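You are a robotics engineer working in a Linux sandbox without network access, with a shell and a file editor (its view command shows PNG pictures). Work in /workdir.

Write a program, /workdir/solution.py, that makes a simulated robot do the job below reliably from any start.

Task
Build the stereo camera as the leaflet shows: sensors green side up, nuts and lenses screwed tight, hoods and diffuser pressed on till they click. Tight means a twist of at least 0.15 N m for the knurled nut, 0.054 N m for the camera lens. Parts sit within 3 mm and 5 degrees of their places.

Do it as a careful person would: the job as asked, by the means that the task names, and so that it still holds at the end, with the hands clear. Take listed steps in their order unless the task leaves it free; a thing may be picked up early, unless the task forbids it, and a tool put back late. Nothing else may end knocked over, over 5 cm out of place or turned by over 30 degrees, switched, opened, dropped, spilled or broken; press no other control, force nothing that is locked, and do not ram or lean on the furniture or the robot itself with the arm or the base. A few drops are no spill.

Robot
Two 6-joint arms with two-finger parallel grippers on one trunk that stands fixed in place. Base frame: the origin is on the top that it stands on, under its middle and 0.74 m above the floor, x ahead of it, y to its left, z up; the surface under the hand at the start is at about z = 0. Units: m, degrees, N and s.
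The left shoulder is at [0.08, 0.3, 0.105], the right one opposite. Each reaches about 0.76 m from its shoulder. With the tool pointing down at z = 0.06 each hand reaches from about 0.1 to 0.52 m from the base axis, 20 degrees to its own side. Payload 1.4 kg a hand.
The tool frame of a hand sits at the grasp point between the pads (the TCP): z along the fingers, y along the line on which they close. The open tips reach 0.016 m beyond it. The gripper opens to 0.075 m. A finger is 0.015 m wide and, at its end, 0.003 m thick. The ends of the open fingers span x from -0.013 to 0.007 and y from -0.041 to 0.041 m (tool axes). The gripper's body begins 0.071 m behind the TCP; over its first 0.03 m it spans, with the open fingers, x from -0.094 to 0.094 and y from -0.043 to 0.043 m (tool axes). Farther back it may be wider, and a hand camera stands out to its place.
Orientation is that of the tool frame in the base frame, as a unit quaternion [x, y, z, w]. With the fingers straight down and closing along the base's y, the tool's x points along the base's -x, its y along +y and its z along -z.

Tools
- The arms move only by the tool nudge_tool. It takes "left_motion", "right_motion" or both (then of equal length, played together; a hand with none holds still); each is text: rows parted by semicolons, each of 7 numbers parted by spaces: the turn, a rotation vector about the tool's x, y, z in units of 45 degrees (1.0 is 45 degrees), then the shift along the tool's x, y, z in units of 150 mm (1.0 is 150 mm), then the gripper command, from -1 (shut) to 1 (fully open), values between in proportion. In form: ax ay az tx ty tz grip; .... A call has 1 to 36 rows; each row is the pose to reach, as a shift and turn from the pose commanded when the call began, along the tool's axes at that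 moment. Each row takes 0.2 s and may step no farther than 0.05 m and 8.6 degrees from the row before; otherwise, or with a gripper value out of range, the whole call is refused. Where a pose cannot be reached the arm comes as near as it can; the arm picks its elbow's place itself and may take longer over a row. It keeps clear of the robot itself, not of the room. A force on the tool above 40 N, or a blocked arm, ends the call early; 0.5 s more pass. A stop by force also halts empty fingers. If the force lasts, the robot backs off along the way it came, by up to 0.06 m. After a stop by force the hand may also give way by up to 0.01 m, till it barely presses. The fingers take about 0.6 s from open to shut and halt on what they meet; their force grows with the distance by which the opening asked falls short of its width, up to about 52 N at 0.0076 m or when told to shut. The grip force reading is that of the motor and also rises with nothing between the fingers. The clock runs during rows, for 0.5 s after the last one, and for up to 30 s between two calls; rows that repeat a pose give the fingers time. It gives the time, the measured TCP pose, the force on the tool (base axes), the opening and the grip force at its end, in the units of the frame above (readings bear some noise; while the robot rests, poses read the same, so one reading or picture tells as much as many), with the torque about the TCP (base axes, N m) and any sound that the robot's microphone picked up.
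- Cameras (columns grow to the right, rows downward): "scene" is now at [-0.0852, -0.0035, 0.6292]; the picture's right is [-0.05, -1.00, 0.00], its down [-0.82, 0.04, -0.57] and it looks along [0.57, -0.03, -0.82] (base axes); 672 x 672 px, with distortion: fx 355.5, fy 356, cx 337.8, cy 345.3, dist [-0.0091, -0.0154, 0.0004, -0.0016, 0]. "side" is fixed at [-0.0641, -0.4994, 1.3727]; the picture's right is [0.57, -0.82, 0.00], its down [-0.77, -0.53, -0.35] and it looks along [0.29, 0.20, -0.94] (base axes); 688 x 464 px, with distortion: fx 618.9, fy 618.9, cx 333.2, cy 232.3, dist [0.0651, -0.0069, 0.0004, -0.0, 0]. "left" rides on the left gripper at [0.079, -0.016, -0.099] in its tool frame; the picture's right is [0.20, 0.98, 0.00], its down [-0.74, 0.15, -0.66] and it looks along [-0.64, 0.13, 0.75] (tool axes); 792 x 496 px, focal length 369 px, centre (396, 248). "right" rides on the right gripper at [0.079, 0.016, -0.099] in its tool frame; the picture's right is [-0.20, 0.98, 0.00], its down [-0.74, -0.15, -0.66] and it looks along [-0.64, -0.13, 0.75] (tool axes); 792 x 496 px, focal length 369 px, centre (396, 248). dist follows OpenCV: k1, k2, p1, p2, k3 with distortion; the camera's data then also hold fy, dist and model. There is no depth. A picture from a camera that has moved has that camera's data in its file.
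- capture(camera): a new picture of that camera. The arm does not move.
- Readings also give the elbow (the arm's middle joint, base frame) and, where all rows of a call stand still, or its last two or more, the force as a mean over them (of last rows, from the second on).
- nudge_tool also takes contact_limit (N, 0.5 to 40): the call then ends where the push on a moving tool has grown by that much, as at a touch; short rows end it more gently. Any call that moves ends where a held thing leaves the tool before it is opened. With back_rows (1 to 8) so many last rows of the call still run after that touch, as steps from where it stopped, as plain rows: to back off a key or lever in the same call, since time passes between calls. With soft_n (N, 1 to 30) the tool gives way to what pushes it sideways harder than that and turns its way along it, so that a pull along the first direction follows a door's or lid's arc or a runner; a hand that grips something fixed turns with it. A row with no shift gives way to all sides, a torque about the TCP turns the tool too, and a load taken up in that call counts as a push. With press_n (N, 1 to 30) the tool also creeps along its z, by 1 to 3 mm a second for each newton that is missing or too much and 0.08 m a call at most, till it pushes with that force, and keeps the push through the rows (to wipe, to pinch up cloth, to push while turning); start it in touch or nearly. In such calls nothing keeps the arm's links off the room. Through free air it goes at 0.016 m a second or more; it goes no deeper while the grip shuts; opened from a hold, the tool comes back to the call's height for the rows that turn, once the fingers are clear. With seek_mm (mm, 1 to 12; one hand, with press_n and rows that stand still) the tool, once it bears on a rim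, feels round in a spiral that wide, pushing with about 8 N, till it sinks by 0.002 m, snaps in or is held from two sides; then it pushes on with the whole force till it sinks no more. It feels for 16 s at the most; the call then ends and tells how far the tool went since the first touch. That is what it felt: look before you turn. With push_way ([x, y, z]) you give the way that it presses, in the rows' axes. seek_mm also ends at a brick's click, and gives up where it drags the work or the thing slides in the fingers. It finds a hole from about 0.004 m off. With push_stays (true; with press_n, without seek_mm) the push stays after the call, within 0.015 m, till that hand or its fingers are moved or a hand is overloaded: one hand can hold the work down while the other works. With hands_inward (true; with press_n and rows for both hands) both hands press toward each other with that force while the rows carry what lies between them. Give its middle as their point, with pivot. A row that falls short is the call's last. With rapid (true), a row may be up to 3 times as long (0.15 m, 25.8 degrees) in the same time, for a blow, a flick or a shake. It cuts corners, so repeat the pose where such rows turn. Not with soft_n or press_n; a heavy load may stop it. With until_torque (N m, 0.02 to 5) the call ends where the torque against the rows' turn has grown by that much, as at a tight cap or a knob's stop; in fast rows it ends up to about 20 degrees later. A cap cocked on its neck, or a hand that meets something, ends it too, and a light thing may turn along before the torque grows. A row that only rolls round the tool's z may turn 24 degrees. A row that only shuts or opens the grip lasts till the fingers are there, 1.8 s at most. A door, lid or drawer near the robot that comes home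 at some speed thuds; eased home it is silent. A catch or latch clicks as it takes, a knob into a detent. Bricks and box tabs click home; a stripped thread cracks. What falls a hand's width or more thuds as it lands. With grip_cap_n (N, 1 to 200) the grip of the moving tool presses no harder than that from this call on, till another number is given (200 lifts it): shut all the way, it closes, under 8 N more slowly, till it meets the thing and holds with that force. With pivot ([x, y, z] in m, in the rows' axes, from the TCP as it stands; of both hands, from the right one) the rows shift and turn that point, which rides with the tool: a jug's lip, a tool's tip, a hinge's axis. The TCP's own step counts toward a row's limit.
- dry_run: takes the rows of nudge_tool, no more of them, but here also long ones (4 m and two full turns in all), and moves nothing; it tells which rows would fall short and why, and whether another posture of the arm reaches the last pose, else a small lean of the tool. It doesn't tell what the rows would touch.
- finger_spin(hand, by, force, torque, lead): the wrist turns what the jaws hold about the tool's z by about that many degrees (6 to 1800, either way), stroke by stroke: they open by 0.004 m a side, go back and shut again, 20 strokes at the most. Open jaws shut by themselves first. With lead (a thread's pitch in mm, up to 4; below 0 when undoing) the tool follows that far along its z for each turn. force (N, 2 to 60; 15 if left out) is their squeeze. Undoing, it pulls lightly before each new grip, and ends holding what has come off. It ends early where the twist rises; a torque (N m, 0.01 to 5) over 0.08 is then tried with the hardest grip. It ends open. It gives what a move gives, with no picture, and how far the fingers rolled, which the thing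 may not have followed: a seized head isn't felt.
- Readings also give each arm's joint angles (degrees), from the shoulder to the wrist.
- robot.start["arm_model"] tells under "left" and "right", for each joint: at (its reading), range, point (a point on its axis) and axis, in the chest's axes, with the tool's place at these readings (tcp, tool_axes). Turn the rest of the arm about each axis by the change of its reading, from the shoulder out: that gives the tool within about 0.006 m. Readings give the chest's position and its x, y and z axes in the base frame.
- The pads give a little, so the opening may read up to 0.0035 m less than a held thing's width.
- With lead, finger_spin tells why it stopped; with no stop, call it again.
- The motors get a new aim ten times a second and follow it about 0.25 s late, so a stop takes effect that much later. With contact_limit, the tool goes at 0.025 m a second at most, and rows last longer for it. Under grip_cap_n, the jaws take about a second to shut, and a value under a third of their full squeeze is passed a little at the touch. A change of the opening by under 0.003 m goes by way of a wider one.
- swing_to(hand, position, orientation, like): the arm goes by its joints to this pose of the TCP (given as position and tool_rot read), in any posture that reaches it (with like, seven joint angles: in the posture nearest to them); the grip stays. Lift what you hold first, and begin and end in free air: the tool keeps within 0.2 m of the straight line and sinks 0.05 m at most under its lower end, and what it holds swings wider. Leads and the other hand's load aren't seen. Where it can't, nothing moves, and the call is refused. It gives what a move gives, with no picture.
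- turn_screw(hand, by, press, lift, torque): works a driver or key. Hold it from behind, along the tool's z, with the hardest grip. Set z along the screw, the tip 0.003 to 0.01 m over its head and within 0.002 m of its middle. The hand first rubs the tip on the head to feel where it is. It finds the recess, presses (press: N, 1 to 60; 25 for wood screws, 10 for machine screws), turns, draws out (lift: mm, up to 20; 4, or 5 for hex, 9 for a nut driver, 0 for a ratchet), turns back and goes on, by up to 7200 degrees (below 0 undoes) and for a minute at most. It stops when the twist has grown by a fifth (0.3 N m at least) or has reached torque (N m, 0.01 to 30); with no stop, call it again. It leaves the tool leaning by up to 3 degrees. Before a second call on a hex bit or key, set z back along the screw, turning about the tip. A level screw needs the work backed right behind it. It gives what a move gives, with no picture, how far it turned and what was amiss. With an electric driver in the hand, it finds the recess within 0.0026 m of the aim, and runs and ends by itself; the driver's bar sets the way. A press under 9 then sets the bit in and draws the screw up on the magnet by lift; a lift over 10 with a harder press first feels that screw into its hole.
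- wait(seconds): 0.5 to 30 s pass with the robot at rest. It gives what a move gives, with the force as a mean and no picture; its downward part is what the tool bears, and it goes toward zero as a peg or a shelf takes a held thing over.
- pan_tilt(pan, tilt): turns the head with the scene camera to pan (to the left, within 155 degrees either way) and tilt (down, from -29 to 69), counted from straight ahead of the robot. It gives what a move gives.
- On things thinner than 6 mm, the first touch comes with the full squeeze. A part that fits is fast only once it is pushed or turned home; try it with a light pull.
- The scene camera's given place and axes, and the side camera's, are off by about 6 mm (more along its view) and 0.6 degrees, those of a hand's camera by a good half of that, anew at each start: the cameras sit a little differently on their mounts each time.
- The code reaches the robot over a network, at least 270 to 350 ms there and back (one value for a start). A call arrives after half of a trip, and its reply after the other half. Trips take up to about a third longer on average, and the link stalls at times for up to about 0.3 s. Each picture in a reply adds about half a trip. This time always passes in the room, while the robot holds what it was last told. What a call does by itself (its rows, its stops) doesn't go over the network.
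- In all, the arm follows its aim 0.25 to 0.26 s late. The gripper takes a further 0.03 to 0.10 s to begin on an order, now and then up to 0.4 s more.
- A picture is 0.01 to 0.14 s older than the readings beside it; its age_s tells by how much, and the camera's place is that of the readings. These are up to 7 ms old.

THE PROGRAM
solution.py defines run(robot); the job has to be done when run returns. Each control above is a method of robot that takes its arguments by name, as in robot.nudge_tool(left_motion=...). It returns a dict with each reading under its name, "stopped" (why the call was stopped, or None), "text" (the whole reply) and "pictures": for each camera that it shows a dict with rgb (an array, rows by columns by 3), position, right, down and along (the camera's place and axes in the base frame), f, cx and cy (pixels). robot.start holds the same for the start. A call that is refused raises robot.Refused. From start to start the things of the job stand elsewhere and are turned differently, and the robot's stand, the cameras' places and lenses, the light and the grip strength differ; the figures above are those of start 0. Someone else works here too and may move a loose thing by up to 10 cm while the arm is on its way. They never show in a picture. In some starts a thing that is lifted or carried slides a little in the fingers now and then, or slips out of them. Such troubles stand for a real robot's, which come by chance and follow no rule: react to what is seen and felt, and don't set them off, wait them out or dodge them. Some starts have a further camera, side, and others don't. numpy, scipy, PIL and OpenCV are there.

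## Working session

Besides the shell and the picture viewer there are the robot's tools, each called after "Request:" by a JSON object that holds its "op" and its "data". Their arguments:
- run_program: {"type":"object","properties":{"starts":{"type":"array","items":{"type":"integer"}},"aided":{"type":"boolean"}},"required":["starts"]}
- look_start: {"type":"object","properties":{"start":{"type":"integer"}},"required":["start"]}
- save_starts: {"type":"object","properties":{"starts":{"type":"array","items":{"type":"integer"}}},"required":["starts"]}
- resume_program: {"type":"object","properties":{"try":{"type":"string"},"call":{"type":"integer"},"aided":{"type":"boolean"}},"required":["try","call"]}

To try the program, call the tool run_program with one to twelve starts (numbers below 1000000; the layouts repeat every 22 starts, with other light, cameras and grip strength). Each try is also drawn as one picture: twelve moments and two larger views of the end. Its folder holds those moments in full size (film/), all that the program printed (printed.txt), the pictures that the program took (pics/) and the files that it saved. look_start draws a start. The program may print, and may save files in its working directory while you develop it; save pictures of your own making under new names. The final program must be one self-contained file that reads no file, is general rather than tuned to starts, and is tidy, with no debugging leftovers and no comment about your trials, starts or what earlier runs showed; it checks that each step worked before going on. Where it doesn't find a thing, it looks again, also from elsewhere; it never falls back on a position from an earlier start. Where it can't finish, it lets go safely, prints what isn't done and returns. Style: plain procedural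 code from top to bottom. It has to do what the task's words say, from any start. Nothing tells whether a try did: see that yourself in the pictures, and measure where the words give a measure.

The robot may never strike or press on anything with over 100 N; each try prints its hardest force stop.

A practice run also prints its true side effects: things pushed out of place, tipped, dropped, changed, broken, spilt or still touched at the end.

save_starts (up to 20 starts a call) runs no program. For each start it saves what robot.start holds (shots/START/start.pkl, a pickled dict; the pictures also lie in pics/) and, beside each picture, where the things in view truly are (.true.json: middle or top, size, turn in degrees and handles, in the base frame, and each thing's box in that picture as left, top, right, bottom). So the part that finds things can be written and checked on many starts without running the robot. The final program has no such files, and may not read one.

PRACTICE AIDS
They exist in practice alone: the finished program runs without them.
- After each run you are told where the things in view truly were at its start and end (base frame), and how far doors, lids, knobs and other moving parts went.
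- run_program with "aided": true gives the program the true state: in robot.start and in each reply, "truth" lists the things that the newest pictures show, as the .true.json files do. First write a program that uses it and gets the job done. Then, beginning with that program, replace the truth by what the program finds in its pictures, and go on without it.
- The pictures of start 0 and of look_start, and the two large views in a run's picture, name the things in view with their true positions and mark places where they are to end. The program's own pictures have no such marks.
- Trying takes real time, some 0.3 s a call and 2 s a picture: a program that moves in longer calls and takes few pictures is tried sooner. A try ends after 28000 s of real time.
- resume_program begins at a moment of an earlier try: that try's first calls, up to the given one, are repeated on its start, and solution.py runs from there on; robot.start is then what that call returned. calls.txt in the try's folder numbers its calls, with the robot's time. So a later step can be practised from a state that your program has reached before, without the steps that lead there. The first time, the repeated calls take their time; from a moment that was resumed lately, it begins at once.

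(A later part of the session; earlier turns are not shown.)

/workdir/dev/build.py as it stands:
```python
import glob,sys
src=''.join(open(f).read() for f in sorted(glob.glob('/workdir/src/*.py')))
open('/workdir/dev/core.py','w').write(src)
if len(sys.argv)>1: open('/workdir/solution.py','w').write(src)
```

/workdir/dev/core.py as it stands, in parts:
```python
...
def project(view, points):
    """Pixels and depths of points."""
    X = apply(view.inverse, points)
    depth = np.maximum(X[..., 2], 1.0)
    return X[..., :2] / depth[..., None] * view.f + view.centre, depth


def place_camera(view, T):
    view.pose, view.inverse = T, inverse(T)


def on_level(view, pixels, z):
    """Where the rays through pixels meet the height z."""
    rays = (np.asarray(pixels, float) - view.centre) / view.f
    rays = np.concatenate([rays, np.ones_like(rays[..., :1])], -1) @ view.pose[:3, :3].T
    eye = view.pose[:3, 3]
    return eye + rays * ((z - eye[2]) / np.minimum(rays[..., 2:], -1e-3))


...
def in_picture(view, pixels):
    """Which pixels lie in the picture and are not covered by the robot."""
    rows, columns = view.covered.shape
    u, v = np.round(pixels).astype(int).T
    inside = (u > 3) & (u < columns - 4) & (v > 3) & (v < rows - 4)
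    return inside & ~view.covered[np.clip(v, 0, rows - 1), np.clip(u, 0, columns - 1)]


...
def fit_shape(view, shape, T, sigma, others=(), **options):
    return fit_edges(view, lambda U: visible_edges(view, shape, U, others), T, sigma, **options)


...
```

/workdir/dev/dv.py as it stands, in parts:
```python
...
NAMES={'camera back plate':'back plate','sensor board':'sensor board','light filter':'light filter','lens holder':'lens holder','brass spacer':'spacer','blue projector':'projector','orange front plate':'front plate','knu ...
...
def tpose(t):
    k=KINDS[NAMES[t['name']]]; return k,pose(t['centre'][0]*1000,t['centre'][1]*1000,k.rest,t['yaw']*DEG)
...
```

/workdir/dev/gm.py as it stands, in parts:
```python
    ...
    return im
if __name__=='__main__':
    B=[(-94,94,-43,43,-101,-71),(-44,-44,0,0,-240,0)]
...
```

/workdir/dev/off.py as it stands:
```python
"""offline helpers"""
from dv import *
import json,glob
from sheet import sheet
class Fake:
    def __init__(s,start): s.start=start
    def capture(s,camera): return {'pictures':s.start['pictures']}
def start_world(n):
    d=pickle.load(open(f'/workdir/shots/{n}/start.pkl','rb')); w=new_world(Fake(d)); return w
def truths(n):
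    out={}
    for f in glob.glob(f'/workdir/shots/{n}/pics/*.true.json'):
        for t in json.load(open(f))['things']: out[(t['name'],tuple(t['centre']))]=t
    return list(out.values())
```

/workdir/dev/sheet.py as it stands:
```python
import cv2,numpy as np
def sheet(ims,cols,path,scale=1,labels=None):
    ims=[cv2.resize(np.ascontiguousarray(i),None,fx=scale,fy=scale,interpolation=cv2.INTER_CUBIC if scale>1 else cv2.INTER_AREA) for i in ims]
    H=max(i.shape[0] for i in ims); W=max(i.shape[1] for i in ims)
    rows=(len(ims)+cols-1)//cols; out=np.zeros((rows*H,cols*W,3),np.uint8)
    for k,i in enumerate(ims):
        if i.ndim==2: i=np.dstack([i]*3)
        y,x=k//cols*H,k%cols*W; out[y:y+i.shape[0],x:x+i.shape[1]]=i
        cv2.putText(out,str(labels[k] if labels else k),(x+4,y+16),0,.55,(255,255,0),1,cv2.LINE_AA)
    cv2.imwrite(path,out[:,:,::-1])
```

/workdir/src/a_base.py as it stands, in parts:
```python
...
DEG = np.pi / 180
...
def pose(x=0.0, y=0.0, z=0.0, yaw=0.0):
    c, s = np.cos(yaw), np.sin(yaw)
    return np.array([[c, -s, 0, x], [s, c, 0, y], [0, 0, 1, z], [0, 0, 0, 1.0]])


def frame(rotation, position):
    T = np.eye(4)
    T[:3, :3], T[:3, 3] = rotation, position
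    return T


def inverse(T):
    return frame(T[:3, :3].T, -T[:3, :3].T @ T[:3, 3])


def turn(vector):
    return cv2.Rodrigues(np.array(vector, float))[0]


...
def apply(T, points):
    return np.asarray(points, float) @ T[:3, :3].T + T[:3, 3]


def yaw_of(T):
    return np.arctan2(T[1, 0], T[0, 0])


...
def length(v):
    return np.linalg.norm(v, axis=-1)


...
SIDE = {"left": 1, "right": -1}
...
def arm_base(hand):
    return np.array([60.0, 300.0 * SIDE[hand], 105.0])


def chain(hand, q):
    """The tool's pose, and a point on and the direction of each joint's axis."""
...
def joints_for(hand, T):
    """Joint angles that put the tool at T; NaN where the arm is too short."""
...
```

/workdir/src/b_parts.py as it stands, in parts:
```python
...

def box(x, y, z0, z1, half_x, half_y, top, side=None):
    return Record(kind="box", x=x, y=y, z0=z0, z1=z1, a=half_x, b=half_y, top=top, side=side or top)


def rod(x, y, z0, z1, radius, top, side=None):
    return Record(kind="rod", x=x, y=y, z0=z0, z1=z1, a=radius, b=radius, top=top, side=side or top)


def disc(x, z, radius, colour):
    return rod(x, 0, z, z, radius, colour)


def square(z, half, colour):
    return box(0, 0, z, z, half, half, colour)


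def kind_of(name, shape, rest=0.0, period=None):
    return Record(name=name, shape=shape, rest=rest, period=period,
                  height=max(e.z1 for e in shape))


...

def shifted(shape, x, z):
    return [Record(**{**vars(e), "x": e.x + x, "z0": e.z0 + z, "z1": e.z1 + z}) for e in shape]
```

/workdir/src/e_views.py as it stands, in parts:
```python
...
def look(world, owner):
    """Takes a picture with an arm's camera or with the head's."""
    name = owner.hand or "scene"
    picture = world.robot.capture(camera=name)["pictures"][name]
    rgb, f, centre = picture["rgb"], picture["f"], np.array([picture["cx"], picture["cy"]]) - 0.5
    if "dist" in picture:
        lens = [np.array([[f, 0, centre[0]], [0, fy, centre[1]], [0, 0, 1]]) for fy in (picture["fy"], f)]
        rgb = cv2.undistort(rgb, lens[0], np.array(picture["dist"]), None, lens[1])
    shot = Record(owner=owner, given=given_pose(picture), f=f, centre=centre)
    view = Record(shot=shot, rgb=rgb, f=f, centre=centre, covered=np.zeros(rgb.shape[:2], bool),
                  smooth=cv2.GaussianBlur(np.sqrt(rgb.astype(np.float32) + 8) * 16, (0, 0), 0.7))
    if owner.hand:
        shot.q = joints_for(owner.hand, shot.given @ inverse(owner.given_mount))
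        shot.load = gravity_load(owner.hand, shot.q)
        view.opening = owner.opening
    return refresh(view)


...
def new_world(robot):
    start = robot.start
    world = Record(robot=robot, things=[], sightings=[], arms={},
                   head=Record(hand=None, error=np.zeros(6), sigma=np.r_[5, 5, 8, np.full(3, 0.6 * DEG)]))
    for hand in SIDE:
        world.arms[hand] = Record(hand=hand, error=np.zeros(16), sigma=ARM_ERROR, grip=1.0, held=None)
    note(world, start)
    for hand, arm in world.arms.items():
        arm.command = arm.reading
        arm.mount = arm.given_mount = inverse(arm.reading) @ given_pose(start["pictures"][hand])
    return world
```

View /workdir/view/a.png

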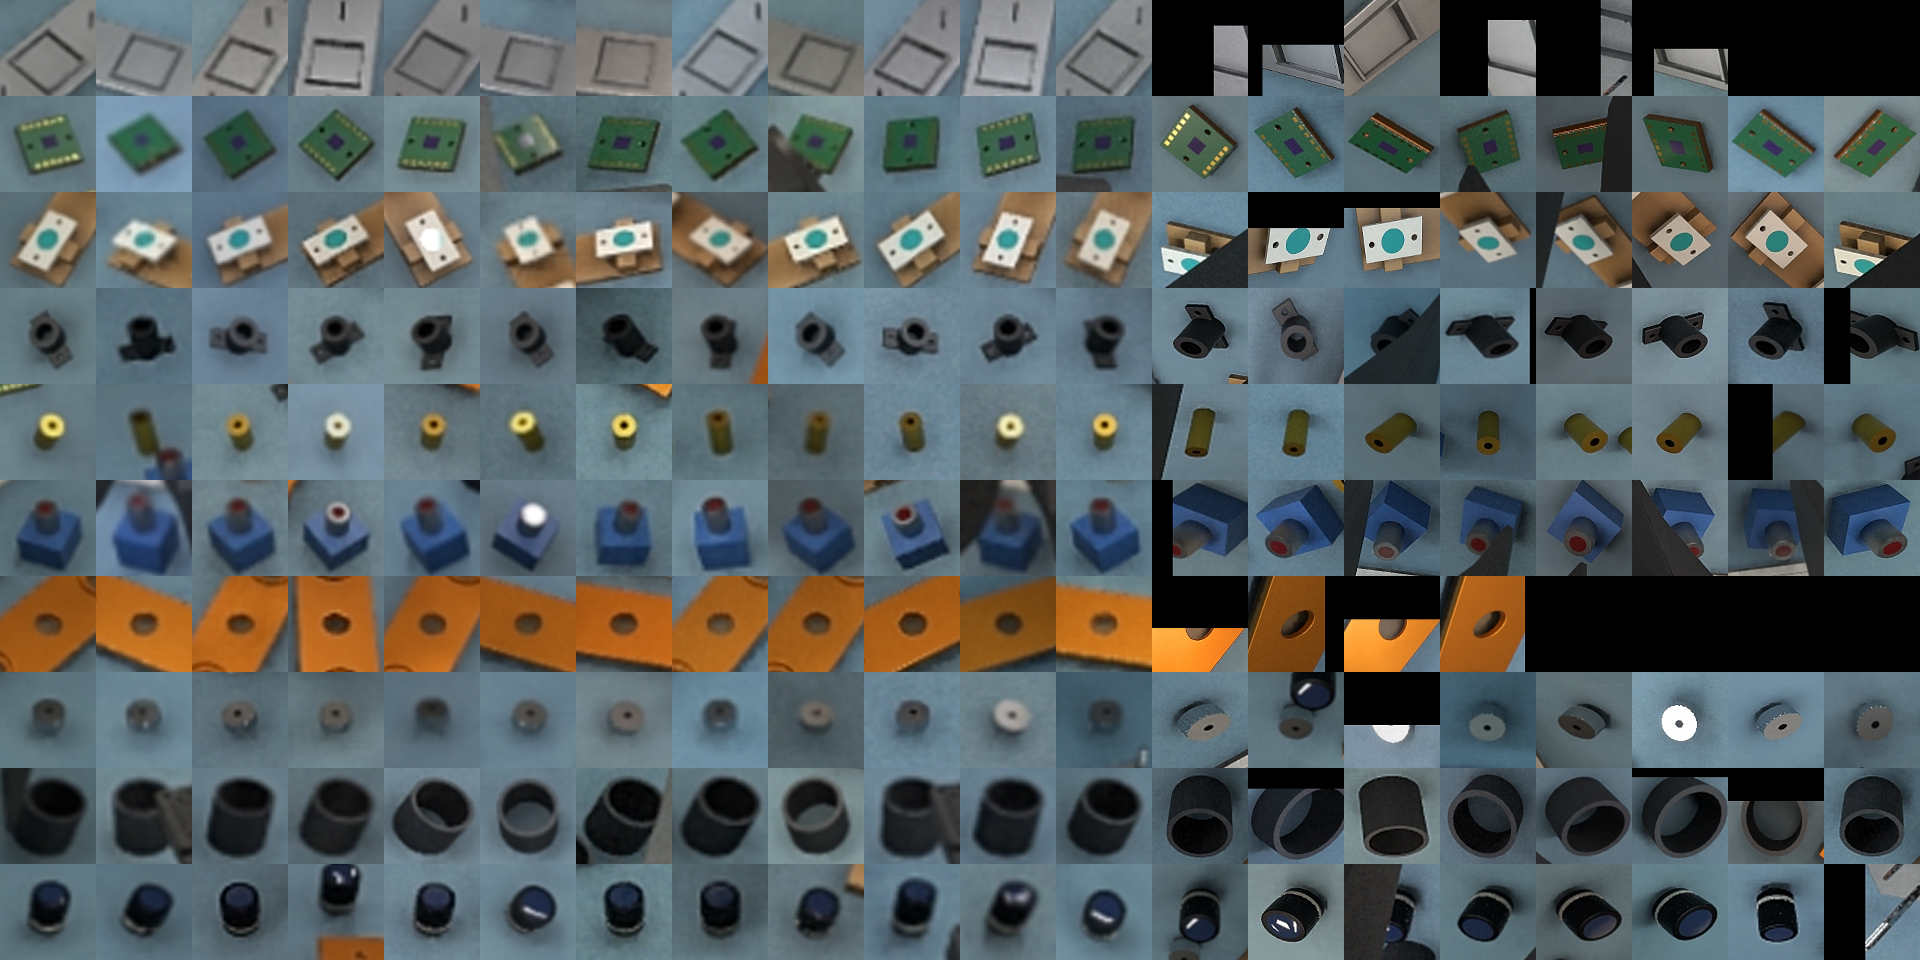

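```bash
cd /workdir; python - <<'E'
s=open('src/b_parts.py').read()
a=s.index('def kind_of'); b=s.index('def shifted')
s=s[:a]+'''def kind_of(name, colour, shape, rest=0.0, period=None):
    """rest is the height at which such a part lies ready, period the turn that maps it onto itself."""
    return Record(name=name, colour=colour, shape=shape, rest=rest, period=period,
                  height=max(e.z1 for e in shape), width=2 * max(e.b for e in shape),
                  radius=max(np.hypot(e.a, e.b) if e.kind == "box" else e.a for e in shape))


KINDS = {k.name: k for k in [
    kind_of("back plate", "steel",
            [box(0, 0, 1.5, 7.6, 125.6, 27.5, "steel"), box(0, 0, 8, 12, 20, 20, "steel"), square(12, 17.3, "steel"),
             *[rod(x, 0, 8, 24, 1.5, "steel") for x in (-75, -45, 45, 75)],
             *[rod(x, 0, 8, 54, 2.5, "steel") for x in (-108, 108)]], period=np.pi),
    kind_of("sensor board", "green",
            [box(0, 0, 0, 8, 20, 18, "green", ANY), square(8, 5, ANY),
             disc(-15, 8, 1.9, ANY), disc(15, 8, 1.9, ANY)], period=np.pi),
    kind_of("light filter", "white",
            [box(0, 0, 0, 4, 20, 12, "white", ANY), disc(0, 4, 8, "teal"),
             disc(-15, 4, 1.9, ANY), disc(15, 4, 1.9, ANY)], rest=14, period=np.pi),
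    kind_of("lens holder", "dark",
            [box(0, 0, 0, 3.7, 20, 7, "dark"), disc(-15, 3.7, 1.85, "dark"), disc(15, 3.7, 1.85, "dark"),
             rod(0, 0, 0, 24, 10.5, "dark"), disc(0, 24, 6.27, "dark")], period=np.pi),
    kind_of("projector", "blue",
            [box(0, 0, 0, 25.6, 17, 17, "blue"), rod(0, 0, 25.6, 46, 8.9, ANY)], period=np.pi / 2),
    kind_of("spacer", "brass", [rod(0, 0, 0, 29, 8, "brass"), disc(0, 29, 2.7, ANY)]),
    kind_of("front plate", "orange",
            [box(0, 0, 0, 5, 126, 27.8, "orange"), disc(0, 5, 9.9, ANY),
             *[e for s in (-1, 1) for e in (disc(108 * s, 5, 3.2, ANY), rod(60 * s, 0, 5, 9, 17.9, "orange"),
                                            disc(60 * s, 9, 15.4, ANY))]], rest=14, period=np.pi),
    kind_of("nut", "steel", [rod(0, 0, 5, 15, 12, "steel", "mirror"), disc(0, 15, 2.5, "hole")]),
    kind_of("lens", "dark", [rod(0, 0, 6, 33, 14, "dark"), disc(0, 33, 10, "glass")]),
    kind_of("hood", "dark", [rod(0, 0, 0, 36, 21.4, "dark"), disc(0, 36, 18, ANY)]),
    kind_of("diffuser", "white", [rod(0, 0, 0, 12.2, 12.1, "white", "shade")]),
]}


'''+s[b:]
s=s.replace('def box(','''# Colours, as ranges of brightness, redness and greenness (logarithms, against the table's).
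ANY = None
COLOURS = {
    "table": [(-0.6, 0.35, -0.06, 0.07, -0.03, 0.03)],
    "steel": [(-0.9, 0.9, 0.17, 0.42, -0.1, 0.0)],
    "mirror": [(-0.9, -0.25, -0.05, 0.3, -0.07, 0.02)],
    "dark": [(-3, -0.8, -0.2, 0.35, -0.14, 0.05), (-0.8, -0.4, 0.12, 0.3, -0.1, 0.0)],
    "hole": [(-3, -0.3, -0.2, 0.6, -0.2, 0.1)],
    "white": [(0.25, 1.0, 0.25, 0.5, -0.07, 0.01)],
    "shade": [(-0.5, 0.7, 0.15, 0.5, -0.07, 0.01)],
    "paper": [(-0.3, 0.9, 0.28, 0.6, -0.08, 0.03)],
    "green": [(-1.1, 0.3, -0.25, 0.5, 0.1, 0.7)],
    "teal": [(-0.6, 0.3, -0.85, -0.1, 0.15, 0.55), (0.5, 1.0, 0.0, 0.4, -0.07, 0.2)],
    "blue": [(-1.3, 0.1, -0.8, -0.25, -0.11, 0.02)],
    "glass": [(-1.4, -0.3, -0.6, -0.12, -0.2, -0.07)],
    "brass": [(-1.3, 0.8, 0.45, 1.9, 0.08, 0.45)],
    "orange": [(-1.0, 0.3, 1.35, 2.4, 0.0, 0.35)],
    "wood": [(-1.2, 0.4, 0.5, 1.3, -0.05, 0.1)],
}


def box(''',1)
open('src/b_parts.py','w').write(s)

s=open('src/a_base.py').read()
s+='''

def beads(a, b, count, radius):
    return np.c_[np.linspace(a, b, count), np.full(count, radius)]


def arm_balls(hand, q):
    """Balls (x, y, z, radius) round an arm's links, from its foot to its hand's motor."""
    T, points, axes = chain(hand, q)
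    forearm = turn((0, 0, q[0])) @ turn((0, q[1] + q[2], 0))
    return np.vstack([beads(arm_base(hand) - (0, 0, 75), points[1], 2, 55), beads(points[1], points[2], 7, 45)[1:],
                      beads(points[2] + 60 * forearm[:, 2], points[3], 7, 42),
                      beads(points[4] + 45 * axes[4], points[4], 2, 38), (*apply(T, (-44, 0, -120)), 35)])


def robot_balls(hand, q, opening=75):
    """Balls round an arm and its hand."""
    hand_balls = np.array([(86, 0, -106, 30), (35, 0, -115, 22)]
                          + [(x, side * (opening / 2 + y), z, r) for side in (-1, 1)
                             for x, y, z, r in ((-70, 0, -70, 38), (-20, 0, -65, 38), (-12, 5, -25, 27), (0, 0, 2, 16))])
    return np.vstack([arm_balls(hand, q), np.c_[apply(chain(hand, q)[0], hand_balls[:, :3]), hand_balls[:, 3]]])


MAST = np.vstack([beads((0, 0, 0), (0, 0, 30), 2, 58), beads((0, 0, 70), (0, 0, 560), 20, 30)])
'''
open('src/a_base.py','w').write(s)
E
cat > src/f_detect.py <<'E'


# ---------------------------------------------------------------- finding things in pictures

CELL, MAP_CORNER, MAP_SIZE = 2.0, np.array([-400.0, -950.0]), (700, 950)
LEAFLET = np.array([(0, -210, 0), (0, 210, 0), (149, 210, 257), (149, -210, 257),
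                    (185, -210, 0), (185, 210, 0)], float)


def tones_of(rgb):
    """Brightness, redness and greenness of each pixel against those of the blue table top."""
    logs = np.log(cv2.GaussianBlur(rgb.astype(np.float32), (0, 0), 0.7) + 8)
    tones = logs @ np.float32([[1 / 3, 1, -0.5], [1 / 3, 0, 1], [1 / 3, -1, -0.5]])
    bright, red, green = tones[::4, ::4].reshape(-1, 3).T
    bluish = (bright > 3.9) & (red < -0.12) & (red > -0.6) & (green > 0) & (green < -0.4 * red)
    if bluish.sum() < 200:
        return tones - np.float32([4.85, -0.28, 0.06])
    return tones - np.median(np.c_[bright, red, green][bluish], axis=0)


def likeness(tones, colour):
    best = 0
    for ranges in COLOURS[colour]:
        low, high = np.float32(ranges[::2]), np.float32(ranges[1::2])
        off = np.maximum(np.maximum(low - tones, tones - high), 0) / np.float32([0.15, 0.06, 0.035])
        best = np.maximum(best, np.exp(-np.einsum("...i,...i", off, off)))
    return best


def to_cells(xy):
    return (np.asarray(xy)[..., :2] - MAP_CORNER) / CELL


def from_above(view, image, z=0.0):
    """An image of a view laid out on the map's cells, as if all it shows were at the height z."""
    lens = np.array([[view.f, 0, view.centre[0]], [0, view.f, view.centre[1]], [0, 0, 1]])
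    plane = np.array([[CELL, 0, MAP_CORNER[0]], [0, CELL, MAP_CORNER[1]], [0, 0, z], [0, 0, 1]])
    H = lens @ view.inverse[:3] @ plane
    laid = cv2.warpPerspective(image.astype(np.float32), H, MAP_SIZE, flags=cv2.INTER_LINEAR | cv2.WARP_INVERSE_MAP)
    depth = H[2, 0] * np.arange(MAP_SIZE[0]) + H[2, 1] * np.arange(MAP_SIZE[1])[:, None] + H[2, 2]
    return laid * ((depth > 30) & (depth < 3.2 * (view.pose[2, 3] - z)))


def fill_hull(image, pixels, value):
    corners = np.round(np.clip(pixels, -5000, 5000) * 8).astype(np.int32)
    cv2.fillConvexPoly(image, cv2.convexHull(corners), value, shift=3)


def rim(e, z, grow=0.0):
    """The corners of a solid's cross-section at the height z."""
    angles = np.arange(16) * np.pi / 8
    unit = [(-1, -1), (1, -1), (1, 1), (-1, 1)] if e.kind == "box" else np.c_[np.cos(angles), np.sin(angles)]
    return np.c_[np.multiply(unit, (e.a + grow, e.b + grow)) + (e.x, e.y), np.full(len(unit), z)]


def corners_of(e, grow=0.0):
    return np.vstack([rim(e, e.z0, grow), rim(e, e.z1, grow)])


def painted(view, shape, T, size):
    """The shape's silhouette in a square view, and the part of it that has each colour."""
    names = [ANY, *COLOURS]
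    labels, eye = np.zeros((size, size), np.uint8), apply(inverse(T), view.pose[:3, 3])
    for e in sorted(shape, key=lambda e: e.z1 * np.sign(eye[2])):
        if e.z1 > e.z0:
            fill_hull(labels, project(view, apply(T, corners_of(e)))[0], 1 + names.index(e.side))
        if eye[2] > e.z1:
            fill_hull(labels, project(view, apply(T, rim(e, e.z1)))[0], 1 + names.index(e.top))
    return labels > 0, {names[k - 1]: labels == k for k in np.unique(labels) if k > 1}


def match_colours(view, kind, poses, reach):
    """Of the poses, each shifted by up to reach, the one that best fits the colours; and how well."""
    middle = apply(poses[0], (0, 0, kind.shape[0].z1 / 2))
    scale = max(1.1, kind.radius / 40)
    half, slide = int((np.hypot(kind.radius, kind.height * 0.75) + 8) / scale), int(np.ceil(reach / scale))
    along = middle - view.pose[:3, 3]
    right = np.cross(view.pose[:3, 1], along)
    axes = np.array([v / length(v) for v in (right, np.cross(along, right), along)]).T
    patch = Record(f=length(along) / scale, centre=np.full(2, float(half)))
    place_camera(patch, frame(axes, view.pose[:3, 3]))
    grid = np.dstack([*np.meshgrid(*[np.arange(-half - slide, half + slide + 1) / patch.f] * 2)])
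    source = project(view, apply(patch.pose, 100 * np.dstack([grid, np.ones(grid.shape[:2])])))[0].astype(np.float32)
    tones = cv2.remap(view.tones, source, None, cv2.INTER_LINEAR)
    seen = cv2.remap(np.uint8(~view.covered), source, None, cv2.INTER_NEAREST) > 0
    maps = {colour: np.where(seen, likeness(tones, colour), np.float32(0.5))
            for colour in {"table", "wood"} | {c for e in kind.shape for c in (e.top, e.side) if c}}
    ground = np.maximum(maps["table"], maps["wood"] * (1.0 if kind.rest else 0.5))

    def share(likely, mask):
        return cv2.matchTemplate(likely, np.float32(mask / mask.sum()), cv2.TM_CCORR)

    best = 0.0, poses[0]
    for T in poses:
        silhouette, colours = painted(patch, kind.shape, T, 2 * half + 1)
        away = cv2.distanceTransform(np.uint8(~silhouette), cv2.DIST_L2, 3)
        weights = {colour: np.sqrt(mask.sum()) for colour, mask in colours.items()}
        score = sum(weights[c] * share(maps[c], colours[c]) for c in colours) / sum(weights.values())
        score = score * share(ground, (away > 1.5) & (away < 5))
        row, column = np.unravel_index(score.argmax(), score.shape)
        if score.max() > best[0]:
            moved = on_level(patch, patch.centre + (column - slide, row - slide), middle[2]) - middle
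            best = score.max(), pose(*moved) @ T
    return best


def seeds_of(view, kind):
    """Places where the picture has a blob of the kind's colour and of about its size on the table."""
    if kind.colour not in view.likely:
        view.likely[kind.colour] = likeness(view.tones, kind.colour) * ~view.covered
    z = kind.rest + 0.7 * kind.shape[0].z1
    step = 1 if kind.radius < 50 else 4
    blob, ground = (cv2.resize(from_above(view, view.likely[colour], z), None, fx=1 / step, fy=1 / step,
                               interpolation=cv2.INTER_AREA) for colour in (kind.colour, "table"))
    size = int(1.6 * kind.radius / CELL / step) | 1
    near = cv2.GaussianBlur(cv2.blur(blob, (size, size)), (0, 0), size / 6)
    far = cv2.blur(ground, (3 * size + 10, 3 * size + 10))
    peaks = (near == cv2.dilate(near, np.ones((size // 2 + 1,) * 2))) & (near > 0.15) & (far > 0.2)
    return (np.argwhere(peaks)[:, ::-1] + 0.5 - 0.5 / step) * step * CELL + MAP_CORNER


def table_sigma(kind, place=4.0, height=0.5):
    """How far a thing that stands on the table may be from where it is expected."""
    return place, place, height, 0.3 * DEG, 0.3 * DEG, 4 * DEG if kind.period else 1e-3


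def detect(view, kinds, around=None):
    """The things of these kinds that a view shows, best first; around = (place, distance) limits the search."""
    view.likely = {"table": likeness(view.tones, "table") * ~view.covered}
    found = []
    for kind in kinds:
        yaws = np.arange(0, kind.period or 0.01, min(4.5 / kind.radius, 15 * DEG) if kind.radius < 50 else 4 * DEG)
        for seed in seeds_of(view, kind):
            if around is None or length(seed - around[0][:2]) < around[1]:
                colours, T = match_colours(view, kind, [pose(*seed, kind.rest, yaw) for yaw in yaws],
                                           5 + 0.3 * kind.radius)
                if colours > 0.4:
                    T, edges, _ = fit_shape(view, kind.shape, T, table_sigma(kind), reaches=(3, 2, 1.5))
                    found.append(Record(kind=kind, pose=T, colours=colours, edges=edges,
                                        score=0.7 * colours + 0.3 * edges,
                                        grain=length(T[:3, 3] - view.pose[:3, 3]) / view.f))
    kept = []
    for one in sorted(found, key=lambda one: -one.score):
        if not any(overlap(one, other) for other in kept):
            kept.append(one)
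    return kept


def overlap(one, other):
    """Whether two things' bodies would lie in each other."""
    one, other = sorted((one, other), key=lambda thing: -thing.kind.radius)
    x, y, _ = np.abs(apply(inverse(one.pose), other.pose[:3, 3]))
    x = max(0, x - one.kind.shape[0].a + one.kind.width / 2)
    return np.hypot(x, y) < 0.45 * (one.kind.width + other.kind.width)


def find_leaflet(views):
    """The pose of the leaflet's foot, from the paper that the views show and the table before it."""
    def on_face(across, up):
        return np.array([(u * 0.5, a, u * 0.866) for a in across for u in up])

    across, up = np.linspace(-195, 195, 9), np.linspace(12, 285, 7)
    face, foot = on_face(across, up), on_face(across, [0]) - (15, 0, 0)
    beside = np.vstack([on_face((-225, 225), up[2:]), on_face(across, [312])])
    layers = []
    for view in views:
        paper = cv2.morphologyEx(likeness(view.tones, "paper"), cv2.MORPH_CLOSE, np.ones((9, 9)))
        table = likeness(view.tones, "table")
        layers.append([cv2.GaussianBlur(layer * ~view.covered, (0, 0), 2)
                       for layer in (2 * paper - 1 - table, 2 * table - 1 - paper, 0.3 - paper)])

    def best_of(xs, ys, yaws):
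        best, places = (-np.inf,), np.array([(x, y, 0) for x in xs for y in ys], np.float32)
        for yaw in yaws:
            score = 0
            for view, images in zip(views, layers):
                for image, points, weight in zip(images, (face, foot, beside), (1, 2, 1.5)):
                    pixels = project(view, places[:, None] + apply(pose(yaw=yaw), points))[0]
                    score = score + weight * cv2.remap(image, np.float32(pixels), None, cv2.INTER_LINEAR).sum(1)
            best = max(best, (score.max(), *places[score.argmax(), :2], yaw))
        return best[1:]

    x, y, yaw = best_of(np.arange(100, 900, 25), np.arange(-700, 700, 25), np.arange(-130, 131, 6) * DEG)
    for step in (8, 3):
        steps = np.arange(-4, 5) * step
        x, y, yaw = best_of(x + steps, y + steps, yaw + steps * 0.2 * DEG)
    return pose(x, y, 0, yaw)


def cover(world, view):
    """Marks the pixels of a view where the robot or the leaflet is in the way."""
    mask = np.uint8(view.covered)
    balls = [MAST] + [(arm_balls if arm is view.shot.owner else robot_balls)(arm.hand, view.joints[arm.hand])
                      for arm in world.arms.values()]
    if view.shot.owner.hand:
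        balls[1 + list(SIDE).index(view.shot.owner.hand)] = arm_balls(view.shot.owner.hand, view.shot.q)[:4]
    for *centre, radius in np.vstack(balls):
        points = centre + (radius + 4) * BALL
        if project(view, points)[1].min() > 20:
            fill_hull(mask, project(view, points)[0], 1)
    if world.leaflet is not None:
        corners = apply(world.leaflet, LEAFLET * (1, 1.03, 1.03))
        points = np.linspace(corners[:, None], corners[None], 12).reshape(-1, 3)
        pixels, depth = project(view, points)
        if (depth > 30).any():
            fill_hull(mask, pixels[depth > 30], 1)
    view.covered = mask > 0
    return view


BALL = np.array([p / length(p) for p in np.mgrid[-1:2, -1:2, -1:2].reshape(3, -1).T if p.any()])
E
python - <<'E'
s=open('/workdir/src/e_views.py').read()
s=s.replace('''    view = Record(shot=shot, rgb=rgb, f=f, centre=centre, covered=np.zeros(rgb.shape[:2], bool),
''','''    view = Record(shot=shot, rgb=rgb, f=f, centre=centre, covered=np.zeros(rgb.shape[:2], bool), tones=tones_of(rgb),
                  joints={hand: joints_for(hand, arm.reading) for hand, arm in world.arms.items()},
''').replace("things=[], sightings=[], arms={},","things=[], sightings=[], arms={}, leaflet=None,")
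open('/workdir/src/e_views.py','w').write(s)
E
python dev/build.py; cd dev; cat > t_det.py <<'E'
from off import *
import time
def draw(v,found,w):
    im=v.rgb.copy(); im[v.covered]=im[v.covered]//2
    if w.leaflet is not None: cv2.polylines(im,[np.int32(project(v,apply(w.leaflet,LEAFLET[:4]))[0])],True,(255,0,0),1)
    for f in found:
        c=project(v,f.pose[:3,3])[0].astype(int); cv2.putText(im,f'{f.kind.name.split()[-1][:4]}{int(f.score*100)}',(c[0]+5,c[1]),0,.4,(255,255,0) if f.ok else (255,0,0),1,cv2.LINE_AA)
    return im
if __name__=='__main__':
  ims=[]; stats={}; bad=[]; miss=[]
  for n in map(int,sys.argv[1:]) if len(sys.argv)>1 else range(40):
    w=start_world(n); t0=time.time(); v=cover(w,look(w,w.head)); w.leaflet=find_leaflet([v]); t1=time.time()
    TT=[tpose(t) for t in truths(n) if t['name'] in NAMES]
    for o in (w.head,*w.arms.values()):
        v=cover(w,look(w,o)); t2=time.time(); F=detect(v,KINDS.values()); t3=time.time()
        for f in F:
            d=[(length((f.pose-T)[:2,3]),k.name) for k,T in TT]; f.ok=any(x<(22 if o.hand is None else 45) and nm==f.kind.name for x,nm in d)
            if f.ok: stats.setdefault((f.kind.name,o.hand is None),[]).append((f.score,f.colours,f.edges))
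            else: bad.append((n,o.hand,f.kind.name,round(f.score,2),round(float(f.colours),2),round(f.edges,2),f.pose[:2,3].round(),min(d)[1] if min(d)[0]<25 else ''))
        for k,T in TT:
            px,dep=project(v,apply(T,np.vstack([corners_of(e) for e in k.shape])))
            if in_picture(v,px).all() and dep.min()>50 and o.hand is None and not any(f.ok and f.kind is k and length((f.pose-T)[:2,3])<22 for f in F): miss.append((n,o.hand,k.name,T[:2,3]))
        if o.hand is None: ims.append(draw(v,F,w)[60:620]); print(n,w.leaflet[:2,3],round(yaw_of(w.leaflet)/DEG),f'{t1-t0:.1f} {t3-t2:.1f}',end=' | ')
  print()
  for k,x in sorted(stats.items()): print(k,len(x),*np.percentile(x,[0,10,50],axis=0).T)
  for b in bad:
    if b[3]>.5: print(*b)
  print('MISS',*miss,sep='\n')
  pickle.dump(ims,open('ims.pkl','wb')); sheet(ims[:12],4,'/workdir/view/a.png',.75)
E
time python t_det.py
```

```text
0 [  59. -356.] -132 0.5 1.5 | 1 [536. 147.] -1 0.4 3.1 | 2 [675. 130.] 95 0.4 3.3 | 3 [563. 258.] 0 0.4 3.4 | 4 [ 154. -479.] -133 0.4 1.8 | 5 [  62. -380.] -135 0.5 2.0 | 6 [658. -91.] 53 0.4 1.9 | 7 [ 545. -172.] -2 0.4 3.5 | 8 [372. 414.] -66 0.4 1.0 | 9 [734. 242.] 106 0.4 1.0 | 10 [ 558. -264.] -5 0.4 3.5 | 11 [637. 103.] 91 0.4 3.4 | 12 [ 219. -536.] -134 0.5 1.8 | 13 [685. 155.] 103 0.5 2.0 | 14 [ 71. 368.] 129 0.5 1.9 | 15 [558. 220.] 0 0.4 3.5 | 16 [505. 270.] 5 0.5 3.7 | 17 [  87. -414.] -135 0.5 2.0 | 18 [660. 130.] 106 0.5 2.2 | 19 [  56. -358.] -136 0.5 1.7 | 20 [ 558. -235.] 0 0.5 3.6 | 21 [547. 225.] -5 0.4 3.3 | 22 [  87. -416.] -135 0.4 1.9 | 23 [578. 150.] 4 0.5 2.7 | 24 [712. 120.] 95 0.4 3.3 | 25 [563. 261.] 0 0.4 3.4 | 26 [ 191. -511.] -133 0.4 2.0 | 27 [  81. -300.] -114 0.4 1.7 | 28 [  56. -347.] -131 0.4 2.1 | 29 [ 547. -170.] -1 0.4 3.0 | 30 [318. 379.]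 -66 0.4 1.4 | 31 [672. 178.] 108 0.4 0.9 | 32 [ 564. -264.] -3 0.4 3.4 | 33 [628. 103.] 91 0.4 3.2 | 34 [  56. -350.] -134 0.4 1.4 | 35 [580. 169.] 2 0.4 2.3 | 36 [ 65. 356.] 130 0.4 1.3 | 37 [539. 175.] -1 0.4 3.1 | 38 [487. 261.] 5 0.4 3.4 | 39 [  56. -363.] -135 0.5 1.7 | 
('back plate', False) 4 [0.41 0.42 0.44] [0.48 0.49 0.51] [0.23 0.24 0.28]
('back plate', True) 23 [0.51 0.71 0.85] [0.49 0.62 0.87] [0.53 0.72 0.8 ]
('front plate', False) 3 [0.44 0.44 0.45] [0.5  0.5  0.51] [0.28 0.29 0.34]
('front plate', True) 35 [0.6  0.66 0.79] [0.51 0.55 0.75] [0.8  0.85 0.92]
('hood', False) 15 [0.63 0.65 0.78] [0.54 0.57 0.85] [0.41 0.5  0.84]
('hood', True) 17 [0.55 0.6  0.78] [0.45 0.48 0.74] [0.64 0.68 0.77]
('lens', False) 15 [0.57 0.63 0.73] [0.44 0.68 0.76] [0.5  0.52 0.7 ]
('lens', True) 30 [0.58 0.66 0.78] [0.43 0.63 0.79] [0.64 0.69 0.78]
('lens holder', False) 28 [0.51 0.6  0.88] [0.43 0.57 0.89] [0.5  0.65 0.85]
('lens holder', True) 36 [0.46 0.59 0.79] [0.43 0.54 0.82] [0.52 0.62 0.7 ]
('light filter', False) 16 [0.46 0.48 0.7 ] [0.48 0.5  0.7 ] [0.36 0.41 0.66]
('light filter', True) 30 [0.44 0.58 0.64] [0.41 0.46 0.59] [0.52 0.67 0.85]
('nut', False) 34 [0.41 0.66 0.86] [0.41 0.58 0.84] [0.15 0.65 0.91]
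('nut', True) 31 [0.59 0.81 0.92] [0.51 0.76 0.94] [0.74 0.84 0.94]
('projector', False) 23 [0.52 0.53 0.64] [0.44 0.45 0.57] [0.41 0.47 0.77]
('projector', True) 20 [0.61 0.64 0.81] [0.51 0.54 0.78] [0.68 0.76 0.86]
('sensor board', False) 21 [0.58 0.58 0.72] [0.46 0.48 0.71] [0.51 0.67 0.8 ]
('sensor board', True) 39 [0.31 0.58 0.85] [0.4  0.45 0.84] [0.   0.74 0.9 ]
('spacer', False) 27 [0.38 0.61 0.85] [0.52 0.57 0.8 ] [0.   0.52 0.93]
('spacer', True) 36 [0.56 0.6  0.69] [0.49 0.52 0.64] [0.65 0.69 0.87]
0 None diffuser 0.87 0.87 0.86 [ 395. -384.] 
0 None lens holder 0.56 0.48 0.75 [ 718. -278.] 
0 None lens holder 0.56 0.6 0.47 [ 465. -326.] hood
0 None nut 0.52 0.51 0.55 [ 30. 390.] 
0 None nut 0.52 0.52 0.5 [ 974. -366.] 
0 None nut 0.51 0.5 0.53 [ 949. -392.] 
0 right diffuser 0.96 0.96 0.96 [ 406. -389.] 
0 right hood 0.93 0.95 0.89 [ 704. -244.] 
1 None nut 0.63 0.54 0.83 [ 34. 389.] 
1 None nut 0.55 0.56 0.55 [  31. -376.] 
2 None diffuser 0.89 0.89 0.9 [335.  89.] 
2 None sensor board 0.87 0.88 0.85 [346. 651.] sensor board
2 None nut 0.61 0.57 0.72 [  32. -373.] 
2 left diffuser 0.55 0.52 0.6 [555. 526.] 
2 right hood 0.52 0.53 0.49 [ 606. -334.] 
3 None nut 0.62 0.51 0.88 [ 33. 386.] 
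3 None nut 0.56 0.59 0.48 [  35. -383.] 
4 None lens holder 0.6 0.54 0.73 [ 516. -350.] lens
4 None lens holder 0.59 0.64 0.46 [ 321. -398.] hood
4 None nut 0.57 0.62 0.44 [ 37. 387.] 
4 None nut 0.54 0.54 0.53 [ 946. -428.] 
4 None lens holder 0.51 0.58 0.36 [ 649. -589.] 
4 None nut 0.51 0.52 0.5 [ 974. -401.] 
4 right diffuser 0.92 0.97 0.81 [534. -59.] 
4 right hood 0.84 0.85 0.81 [ 657. -403.] 
5 None hood 0.87 0.93 0.71 [ 164. -211.] 
5 None nut 0.64 0.63 0.67 [ 40. 377.] 
5 None nut 0.53 0.53 0.53 [ 957. -441.] 
5 None lens holder 0.52 0.47 0.63 [ 541. -397.] hood
5 right lens holder 0.66 0.71 0.55 [ 729. -310.] lens
5 right lens holder 0.53 0.59 0.38 [ 523. -387.] hood
6 None diffuser 0.84 0.83 0.86 [ 561. -171.] 
6 None hood 0.7 0.61 0.9 [ 492. -369.] 
6 None lens holder 0.63 0.62 0.64 [ 698. -288.] hood
6 right hood 0.72 0.72 0.71 [ 496. -365.] 
7 None hood 0.9 0.95 0.79 [ 424. -250.] 
7 None nut 0.57 0.61 0.47 [ 37. 385.] 
7 None lens holder 0.54 0.57 0.49 [ 457. -265.] 
7 None nut 0.52 0.5 0.58 [  34. -382.] 
7 right diffuser 0.95 0.95 0.96 [ 427. -523.] 
7 right hood 0.9 0.87 0.97 [ 424. -244.] 
8 None nut 0.6 0.59 0.62 [ 34. 379.] 
8 left hood 0.64 0.61 0.72 [670. 148.] 
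8 left diffuser 0.61 0.48 0.92 [341. 158.] nut
8 right diffuser 0.77 0.69 0.97 [ 501. -179.] 
8 right lens holder 0.54 0.49 0.64 [ 633. -223.] lens
9 None nut 0.62 0.54 0.83 [  46. -380.] 
9 left hood 0.85 0.83 0.92 [ 739. -118.] 
9 right lens holder 0.57 0.61 0.48 [623. -79.] lens
10 None hood 0.72 0.76 0.62 [ 155. -473.] 
10 None nut 0.55 0.54 0.58 [  40. -384.] 
11 None nut 0.61 0.56 0.71 [  43. -379.] 
11 None nut 0.61 0.57 0.69 [ 44. 385.] 
11 None lens holder 0.52 0.54 0.47 [589.  15.] 
12 None diffuser 0.91 0.89 0.95 [ 486. -160.] 
12 None hood 0.72 0.72 0.71 [ 561. -153.] 
12 None nut 0.61 0.63 0.55 [ 34. 376.] 
12 None nut 0.54 0.54 0.53 [ 916. -424.] 
12 None nut 0.53 0.5 0.59 [ 986. -351.] 
12 None nut 0.52 0.52 0.5 [ 962. -375.] 
12 None nut 0.51 0.51 0.53 [ 936. -405.] 
12 right diffuser 0.96 0.96 0.98 [ 489. -161.] 
12 right lens 0.52 0.41 0.77 [ 786. -251.] 
13 None nut 0.57 0.55 0.61 [ 32. 376.] 
13 None nut 0.54 0.53 0.55 [  31. -376.] 
14 None diffuser 0.89 0.91 0.86 [ 193. -156.] 
14 None hood 0.84 0.88 0.73 [174. 201.] 
14 None lens holder 0.74 0.77 0.66 [497. 170.] lens holder
14 None lens holder 0.51 0.58 0.33 [ 124. -522.] 
14 right diffuser 0.63 0.47 1.0 [ 241. -236.] nut
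15 None nut 0.59 0.6 0.57 [  40. -384.] 
15 None nut 0.58 0.59 0.55 [ 38. 380.] 
15 None lens holder 0.53 0.41 0.81 [ 158. -140.] lens
16 None diffuser 0.9 0.92 0.86 [404. 156.] 
16 None diffuser 0.88 0.85 0.95 [ 97. 115.] nut
16 None nut 0.65 0.55 0.88 [ 36. 388.] 
16 None lens holder 0.53 0.58 0.43 [346. 595.] 
16 left lens holder 0.65 0.69 0.56 [413. 233.] 
16 left spacer 0.58 0.6 0.51 [514. 551.] 
17 None hood 0.84 0.88 0.77 [ 262. -343.] 
17 None diffuser 0.83 0.79 0.9 [ 575. -201.] 
17 None nut 0.51 0.49 0.56 [ 912. -431.] 
17 None nut 0.51 0.5 0.53 [ 979. -362.] 
18 None hood 0.83 0.87 0.75 [  64. -133.] 
18 None nut 0.6 0.51 0.81 [  48. -379.] 
18 right hood 0.51 0.57 0.38 [ 564. -331.] 
19 None hood 0.87 0.9 0.8 [ 388. -408.] 
19 None nut 0.62 0.62 0.63 [ 45. 393.] 
19 None lens holder 0.58 0.49 0.79 [ 712. -311.] 
19 None nut 0.54 0.5 0.62 [ 972. -400.] 
19 None lens holder 0.51 0.53 0.47 [ 822. -426.] 
19 None nut 0.51 0.53 0.47 [ 993. -381.] 
19 left diffuser 0.68 0.62 0.81 [507.   8.] 
19 right hood 0.93 0.92 0.94 [ 378. -416.] 
19 right diffuser 0.69 0.58 0.95 [549. -27.] 
19 right lens holder 0.57 0.53 0.67 [ 570. -408.] lens
20 None diffuser 0.91 0.91 0.91 [ 309. -620.] 
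20 None hood 0.75 0.69 0.89 [ 460. -392.] 
20 right hood 0.59 0.73 0.28 [ 443. -386.] 
20 right light filter 0.53 0.6 0.36 [ 348. -317.] 
21 None hood 0.85 0.89 0.76 [ 70. 117.] 
21 None nut 0.63 0.57 0.77 [ 30. 386.] 
21 right diffuser 0.93 0.96 0.85 [568. -47.] 
22 None diffuser 0.9 0.88 0.95 [ 418. -412.] 
22 None hood 0.83 0.82 0.88 [ 735. -287.] 
22 None hood 0.67 0.6 0.84 [ 502. -348.] hood
22 None nut 0.62 0.59 0.68 [ 41. 376.] 
22 None nut 0.58 0.53 0.7 [ 981. -439.] 
22 None lens holder 0.56 0.58 0.49 [ 946. -156.] 
22 None nut 0.54 0.5 0.62 [ 509. -266.] 
22 None back plate 0.51 0.51 0.52 [374. -91.] 
22 right diffuser 0.94 0.92 0.98 [ 412. -388.] 
22 right hood 0.91 0.92 0.89 [ 707. -244.] 
23 None nut 0.96 0.98 0.94 [462. 178.] 
23 None back plate 0.85 0.9 0.75 [375. 268.] 
23 None lens 0.82 0.87 0.71 [437. 111.] 
23 None diffuser 0.82 0.76 0.95 [180. 158.] nut
23 None front plate 0.8 0.81 0.78 [285. 226.] front plate
23 None lens holder 0.78 0.82 0.7 [325. 463.] 
23 None lens holder 0.78 0.81 0.7 [497. 478.] 
23 None lens 0.76 0.73 0.84 [515. 223.] 
23 None sensor board 0.69 0.61 0.88 [251. 500.] sensor board
23 None spacer 0.68 0.6 0.87 [526. 574.] 
23 None light filter 0.6 0.57 0.69 [407. 482.] 
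23 None light filter 0.57 0.51 0.71 [422. 557.] 
23 None nut 0.55 0.5 0.67 [  53. -392.] 
24 None diffuser 0.91 0.91 0.9 [329.  73.] 
24 None nut 0.54 0.54 0.53 [  35. -388.] 
24 left diffuser 0.53 0.5 0.59 [565. 534.] 
25 None nut 0.62 0.54 0.8 [ 33. 387.] 
25 right lens holder 0.55 0.57 0.51 [ 569. -237.] 
26 None lens holder 0.6 0.64 0.5 [ 321. -396.] hood
26 None nut 0.59 0.65 0.47 [ 41. 389.] 
26 None lens holder 0.59 0.56 0.66 [ 515. -349.] lens
26 None nut 0.56 0.5 0.68 [ 941. -432.] 
26 None nut 0.54 0.51 0.59 [ 993. -379.] 
26 None nut 0.52 0.48 0.59 [ 968. -406.] 
26 None nut 0.51 0.5 0.53 [ 799. -581.] 
26 right diffuser 0.94 0.94 0.93 [529. -61.] 
27 None hood 0.84 0.9 0.69 [ 166. -208.] 
27 None nut 0.67 0.57 0.9 [ 42. 374.] 
27 None lens 0.55 0.45 0.77 [ 533. -391.] hood
27 None nut 0.54 0.5 0.66 [ 940. -442.] 
27 None nut 0.54 0.51 0.62 [ 969. -412.] 
27 None nut 0.52 0.48 0.62 [ 993. -388.] 
27 right lens holder 0.74 0.75 0.69 [ 711. -313.] 
27 right lens holder 0.53 0.58 0.4 [ 517. -387.] hood
28 None diffuser 0.87 0.85 0.91 [ 564. -173.] 
28 None hood 0.72 0.63 0.95 [ 492. -372.] 
28 right hood 0.62 0.7 0.44 [ 493. -359.] 
29 None hood 0.93 0.97 0.84 [ 424. -245.] 
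29 None nut 0.53 0.51 0.58 [  30. -378.] 
29 right diffuser 0.93 0.93 0.93 [ 435. -516.] 
29 right hood 0.86 0.84 0.91 [ 430. -242.] 
29 right light filter 0.53 0.61 0.35 [ 342. -322.] 
30 None hood 0.71 0.72 0.7 [692. 169.] 
30 None nut 0.54 0.52 0.58 [ 30. 384.] 
30 None hood 0.53 0.54 0.5 [865. 282.] 
30 left hood 0.57 0.6 0.5 [666. 148.] 
30 right diffuser 0.77 0.72 0.88 [ 504. -178.] 
30 right lens holder 0.57 0.46 0.8 [ 637. -220.] lens
31 None nut 0.53 0.44 0.75 [419. 213.] 
31 left hood 0.91 0.88 0.98 [ 747. -120.] 
31 right lens holder 0.55 0.55 0.56 [627. -82.] lens
31 right nut 0.52 0.53 0.5 [ 356. -244.] lens holder
32 None hood 0.76 0.79 0.68 [ 162. -487.] 
32 None hood 0.61 0.51 0.84 [ 391. -644.] 
32 None nut 0.53 0.5 0.61 [  43. -397.] 
32 right light filter 0.52 0.58 0.39 [ 338. -351.] 
33 None hood 0.64 0.56 0.85 [443.   9.] 
34 None nut 0.65 0.64 0.67 [ 44. 382.] 
34 None nut 0.54 0.5 0.66 [ 988. -384.] 
34 right diffuser 0.94 0.93 0.94 [ 489. -168.] 
35 None nut 0.64 0.58 0.78 [ 45. 384.] 
35 None nut 0.6 0.48 0.88 [  46. -376.] 
35 right hood 0.88 0.83 0.99 [ 462. -186.] 
36 None diffuser 0.92 0.95 0.86 [ 180. -175.] 
36 None hood 0.85 0.9 0.74 [169. 184.] 
36 None nut 0.54 0.58 0.47 [  30. -382.] 
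36 right diffuser 0.64 0.48 1.0 [ 243. -234.] nut
37 None nut 0.58 0.57 0.61 [  33. -376.] 
38 None diffuser 0.87 0.88 0.86 [390. 153.] 
38 None diffuser 0.87 0.85 0.91 [ 88. 113.] nut
38 None nut 0.67 0.59 0.86 [ 30. 381.] 
38 None lens holder 0.52 0.58 0.39 [152.  34.] hood
38 left lens holder 0.67 0.71 0.57 [375. 564.] 
38 left spacer 0.54 0.6 0.41 [497. 552.] 
38 left lens holder 0.52 0.44 0.68 [592. 510.] 
39 None diffuser 0.87 0.87 0.86 [ 596. -207.] 
39 None hood 0.82 0.88 0.68 [ 279. -347.] 
39 None nut 0.65 0.6 0.77 [ 43. 377.] 
39 None nut 0.54 0.49 0.64 [ 801. -589.] 
39 None nut 0.51 0.47 0.59 [ 993. -402.] 
39 right lens holder 0.51 0.51 0.5 [ 796. -248.] 
MISS
(2, None, 'sensor board', array([331., 634.]))
(14, None, 'light filter', array([529., 252.]))
(16, None, 'nut', array([ 94., 111.]))
(19, None, 'sensor board', array([ 183., -249.]))
(23, None, 'back plate', array([350., 262.]))
(23, None, 'light filter', array([398., 539.]))
(23, None, 'lens holder', array([303., 450.]))
(23, None, 'spacer', array([497., 556.]))
(23, None, 'light filter', array([383., 467.]))
(23, None, 'lens holder', array([467., 461.]))
(23, None, 'front plate', array([264., 219.]))
(23, None, 'nut', array([161., 153.]))
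(23, None, 'lens', array([484., 214.]))
(23, None, 'nut', array([433., 171.]))
(23, None, 'lens', array([408., 107.]))
(38, None, 'nut', array([ 94., 111.]))
real	2m50.072s
user	2m51.023s
sys	0m3.830s
```

```bash
cd /workdir/dev; python - <<'E'
from off import *
ims=[]
for n in (0,2,8,9):
    w=start_world(n); v=cover(w,look(w,w.head)); im=v.rgb.copy(); im[v.covered]//=2
    ims+=[im[60:620],np.uint8(255*np.dstack([likeness(v.tones,'paper'),likeness(v.tones,'table')*.5,v.covered*.6]))[60:620]]
    if n==0: print(v.tones[[200,250,300,170],[310,325,215,270]])
sheet(ims,4,'/workdir/view/a.png',.72)
E
```

```text
[[ 0.39  0.34 -0.04]
 [-0.26  0.95 -0.07]
 [ 0.41  0.34 -0.04]
 [ 0.43  0.34 -0.04]]
```

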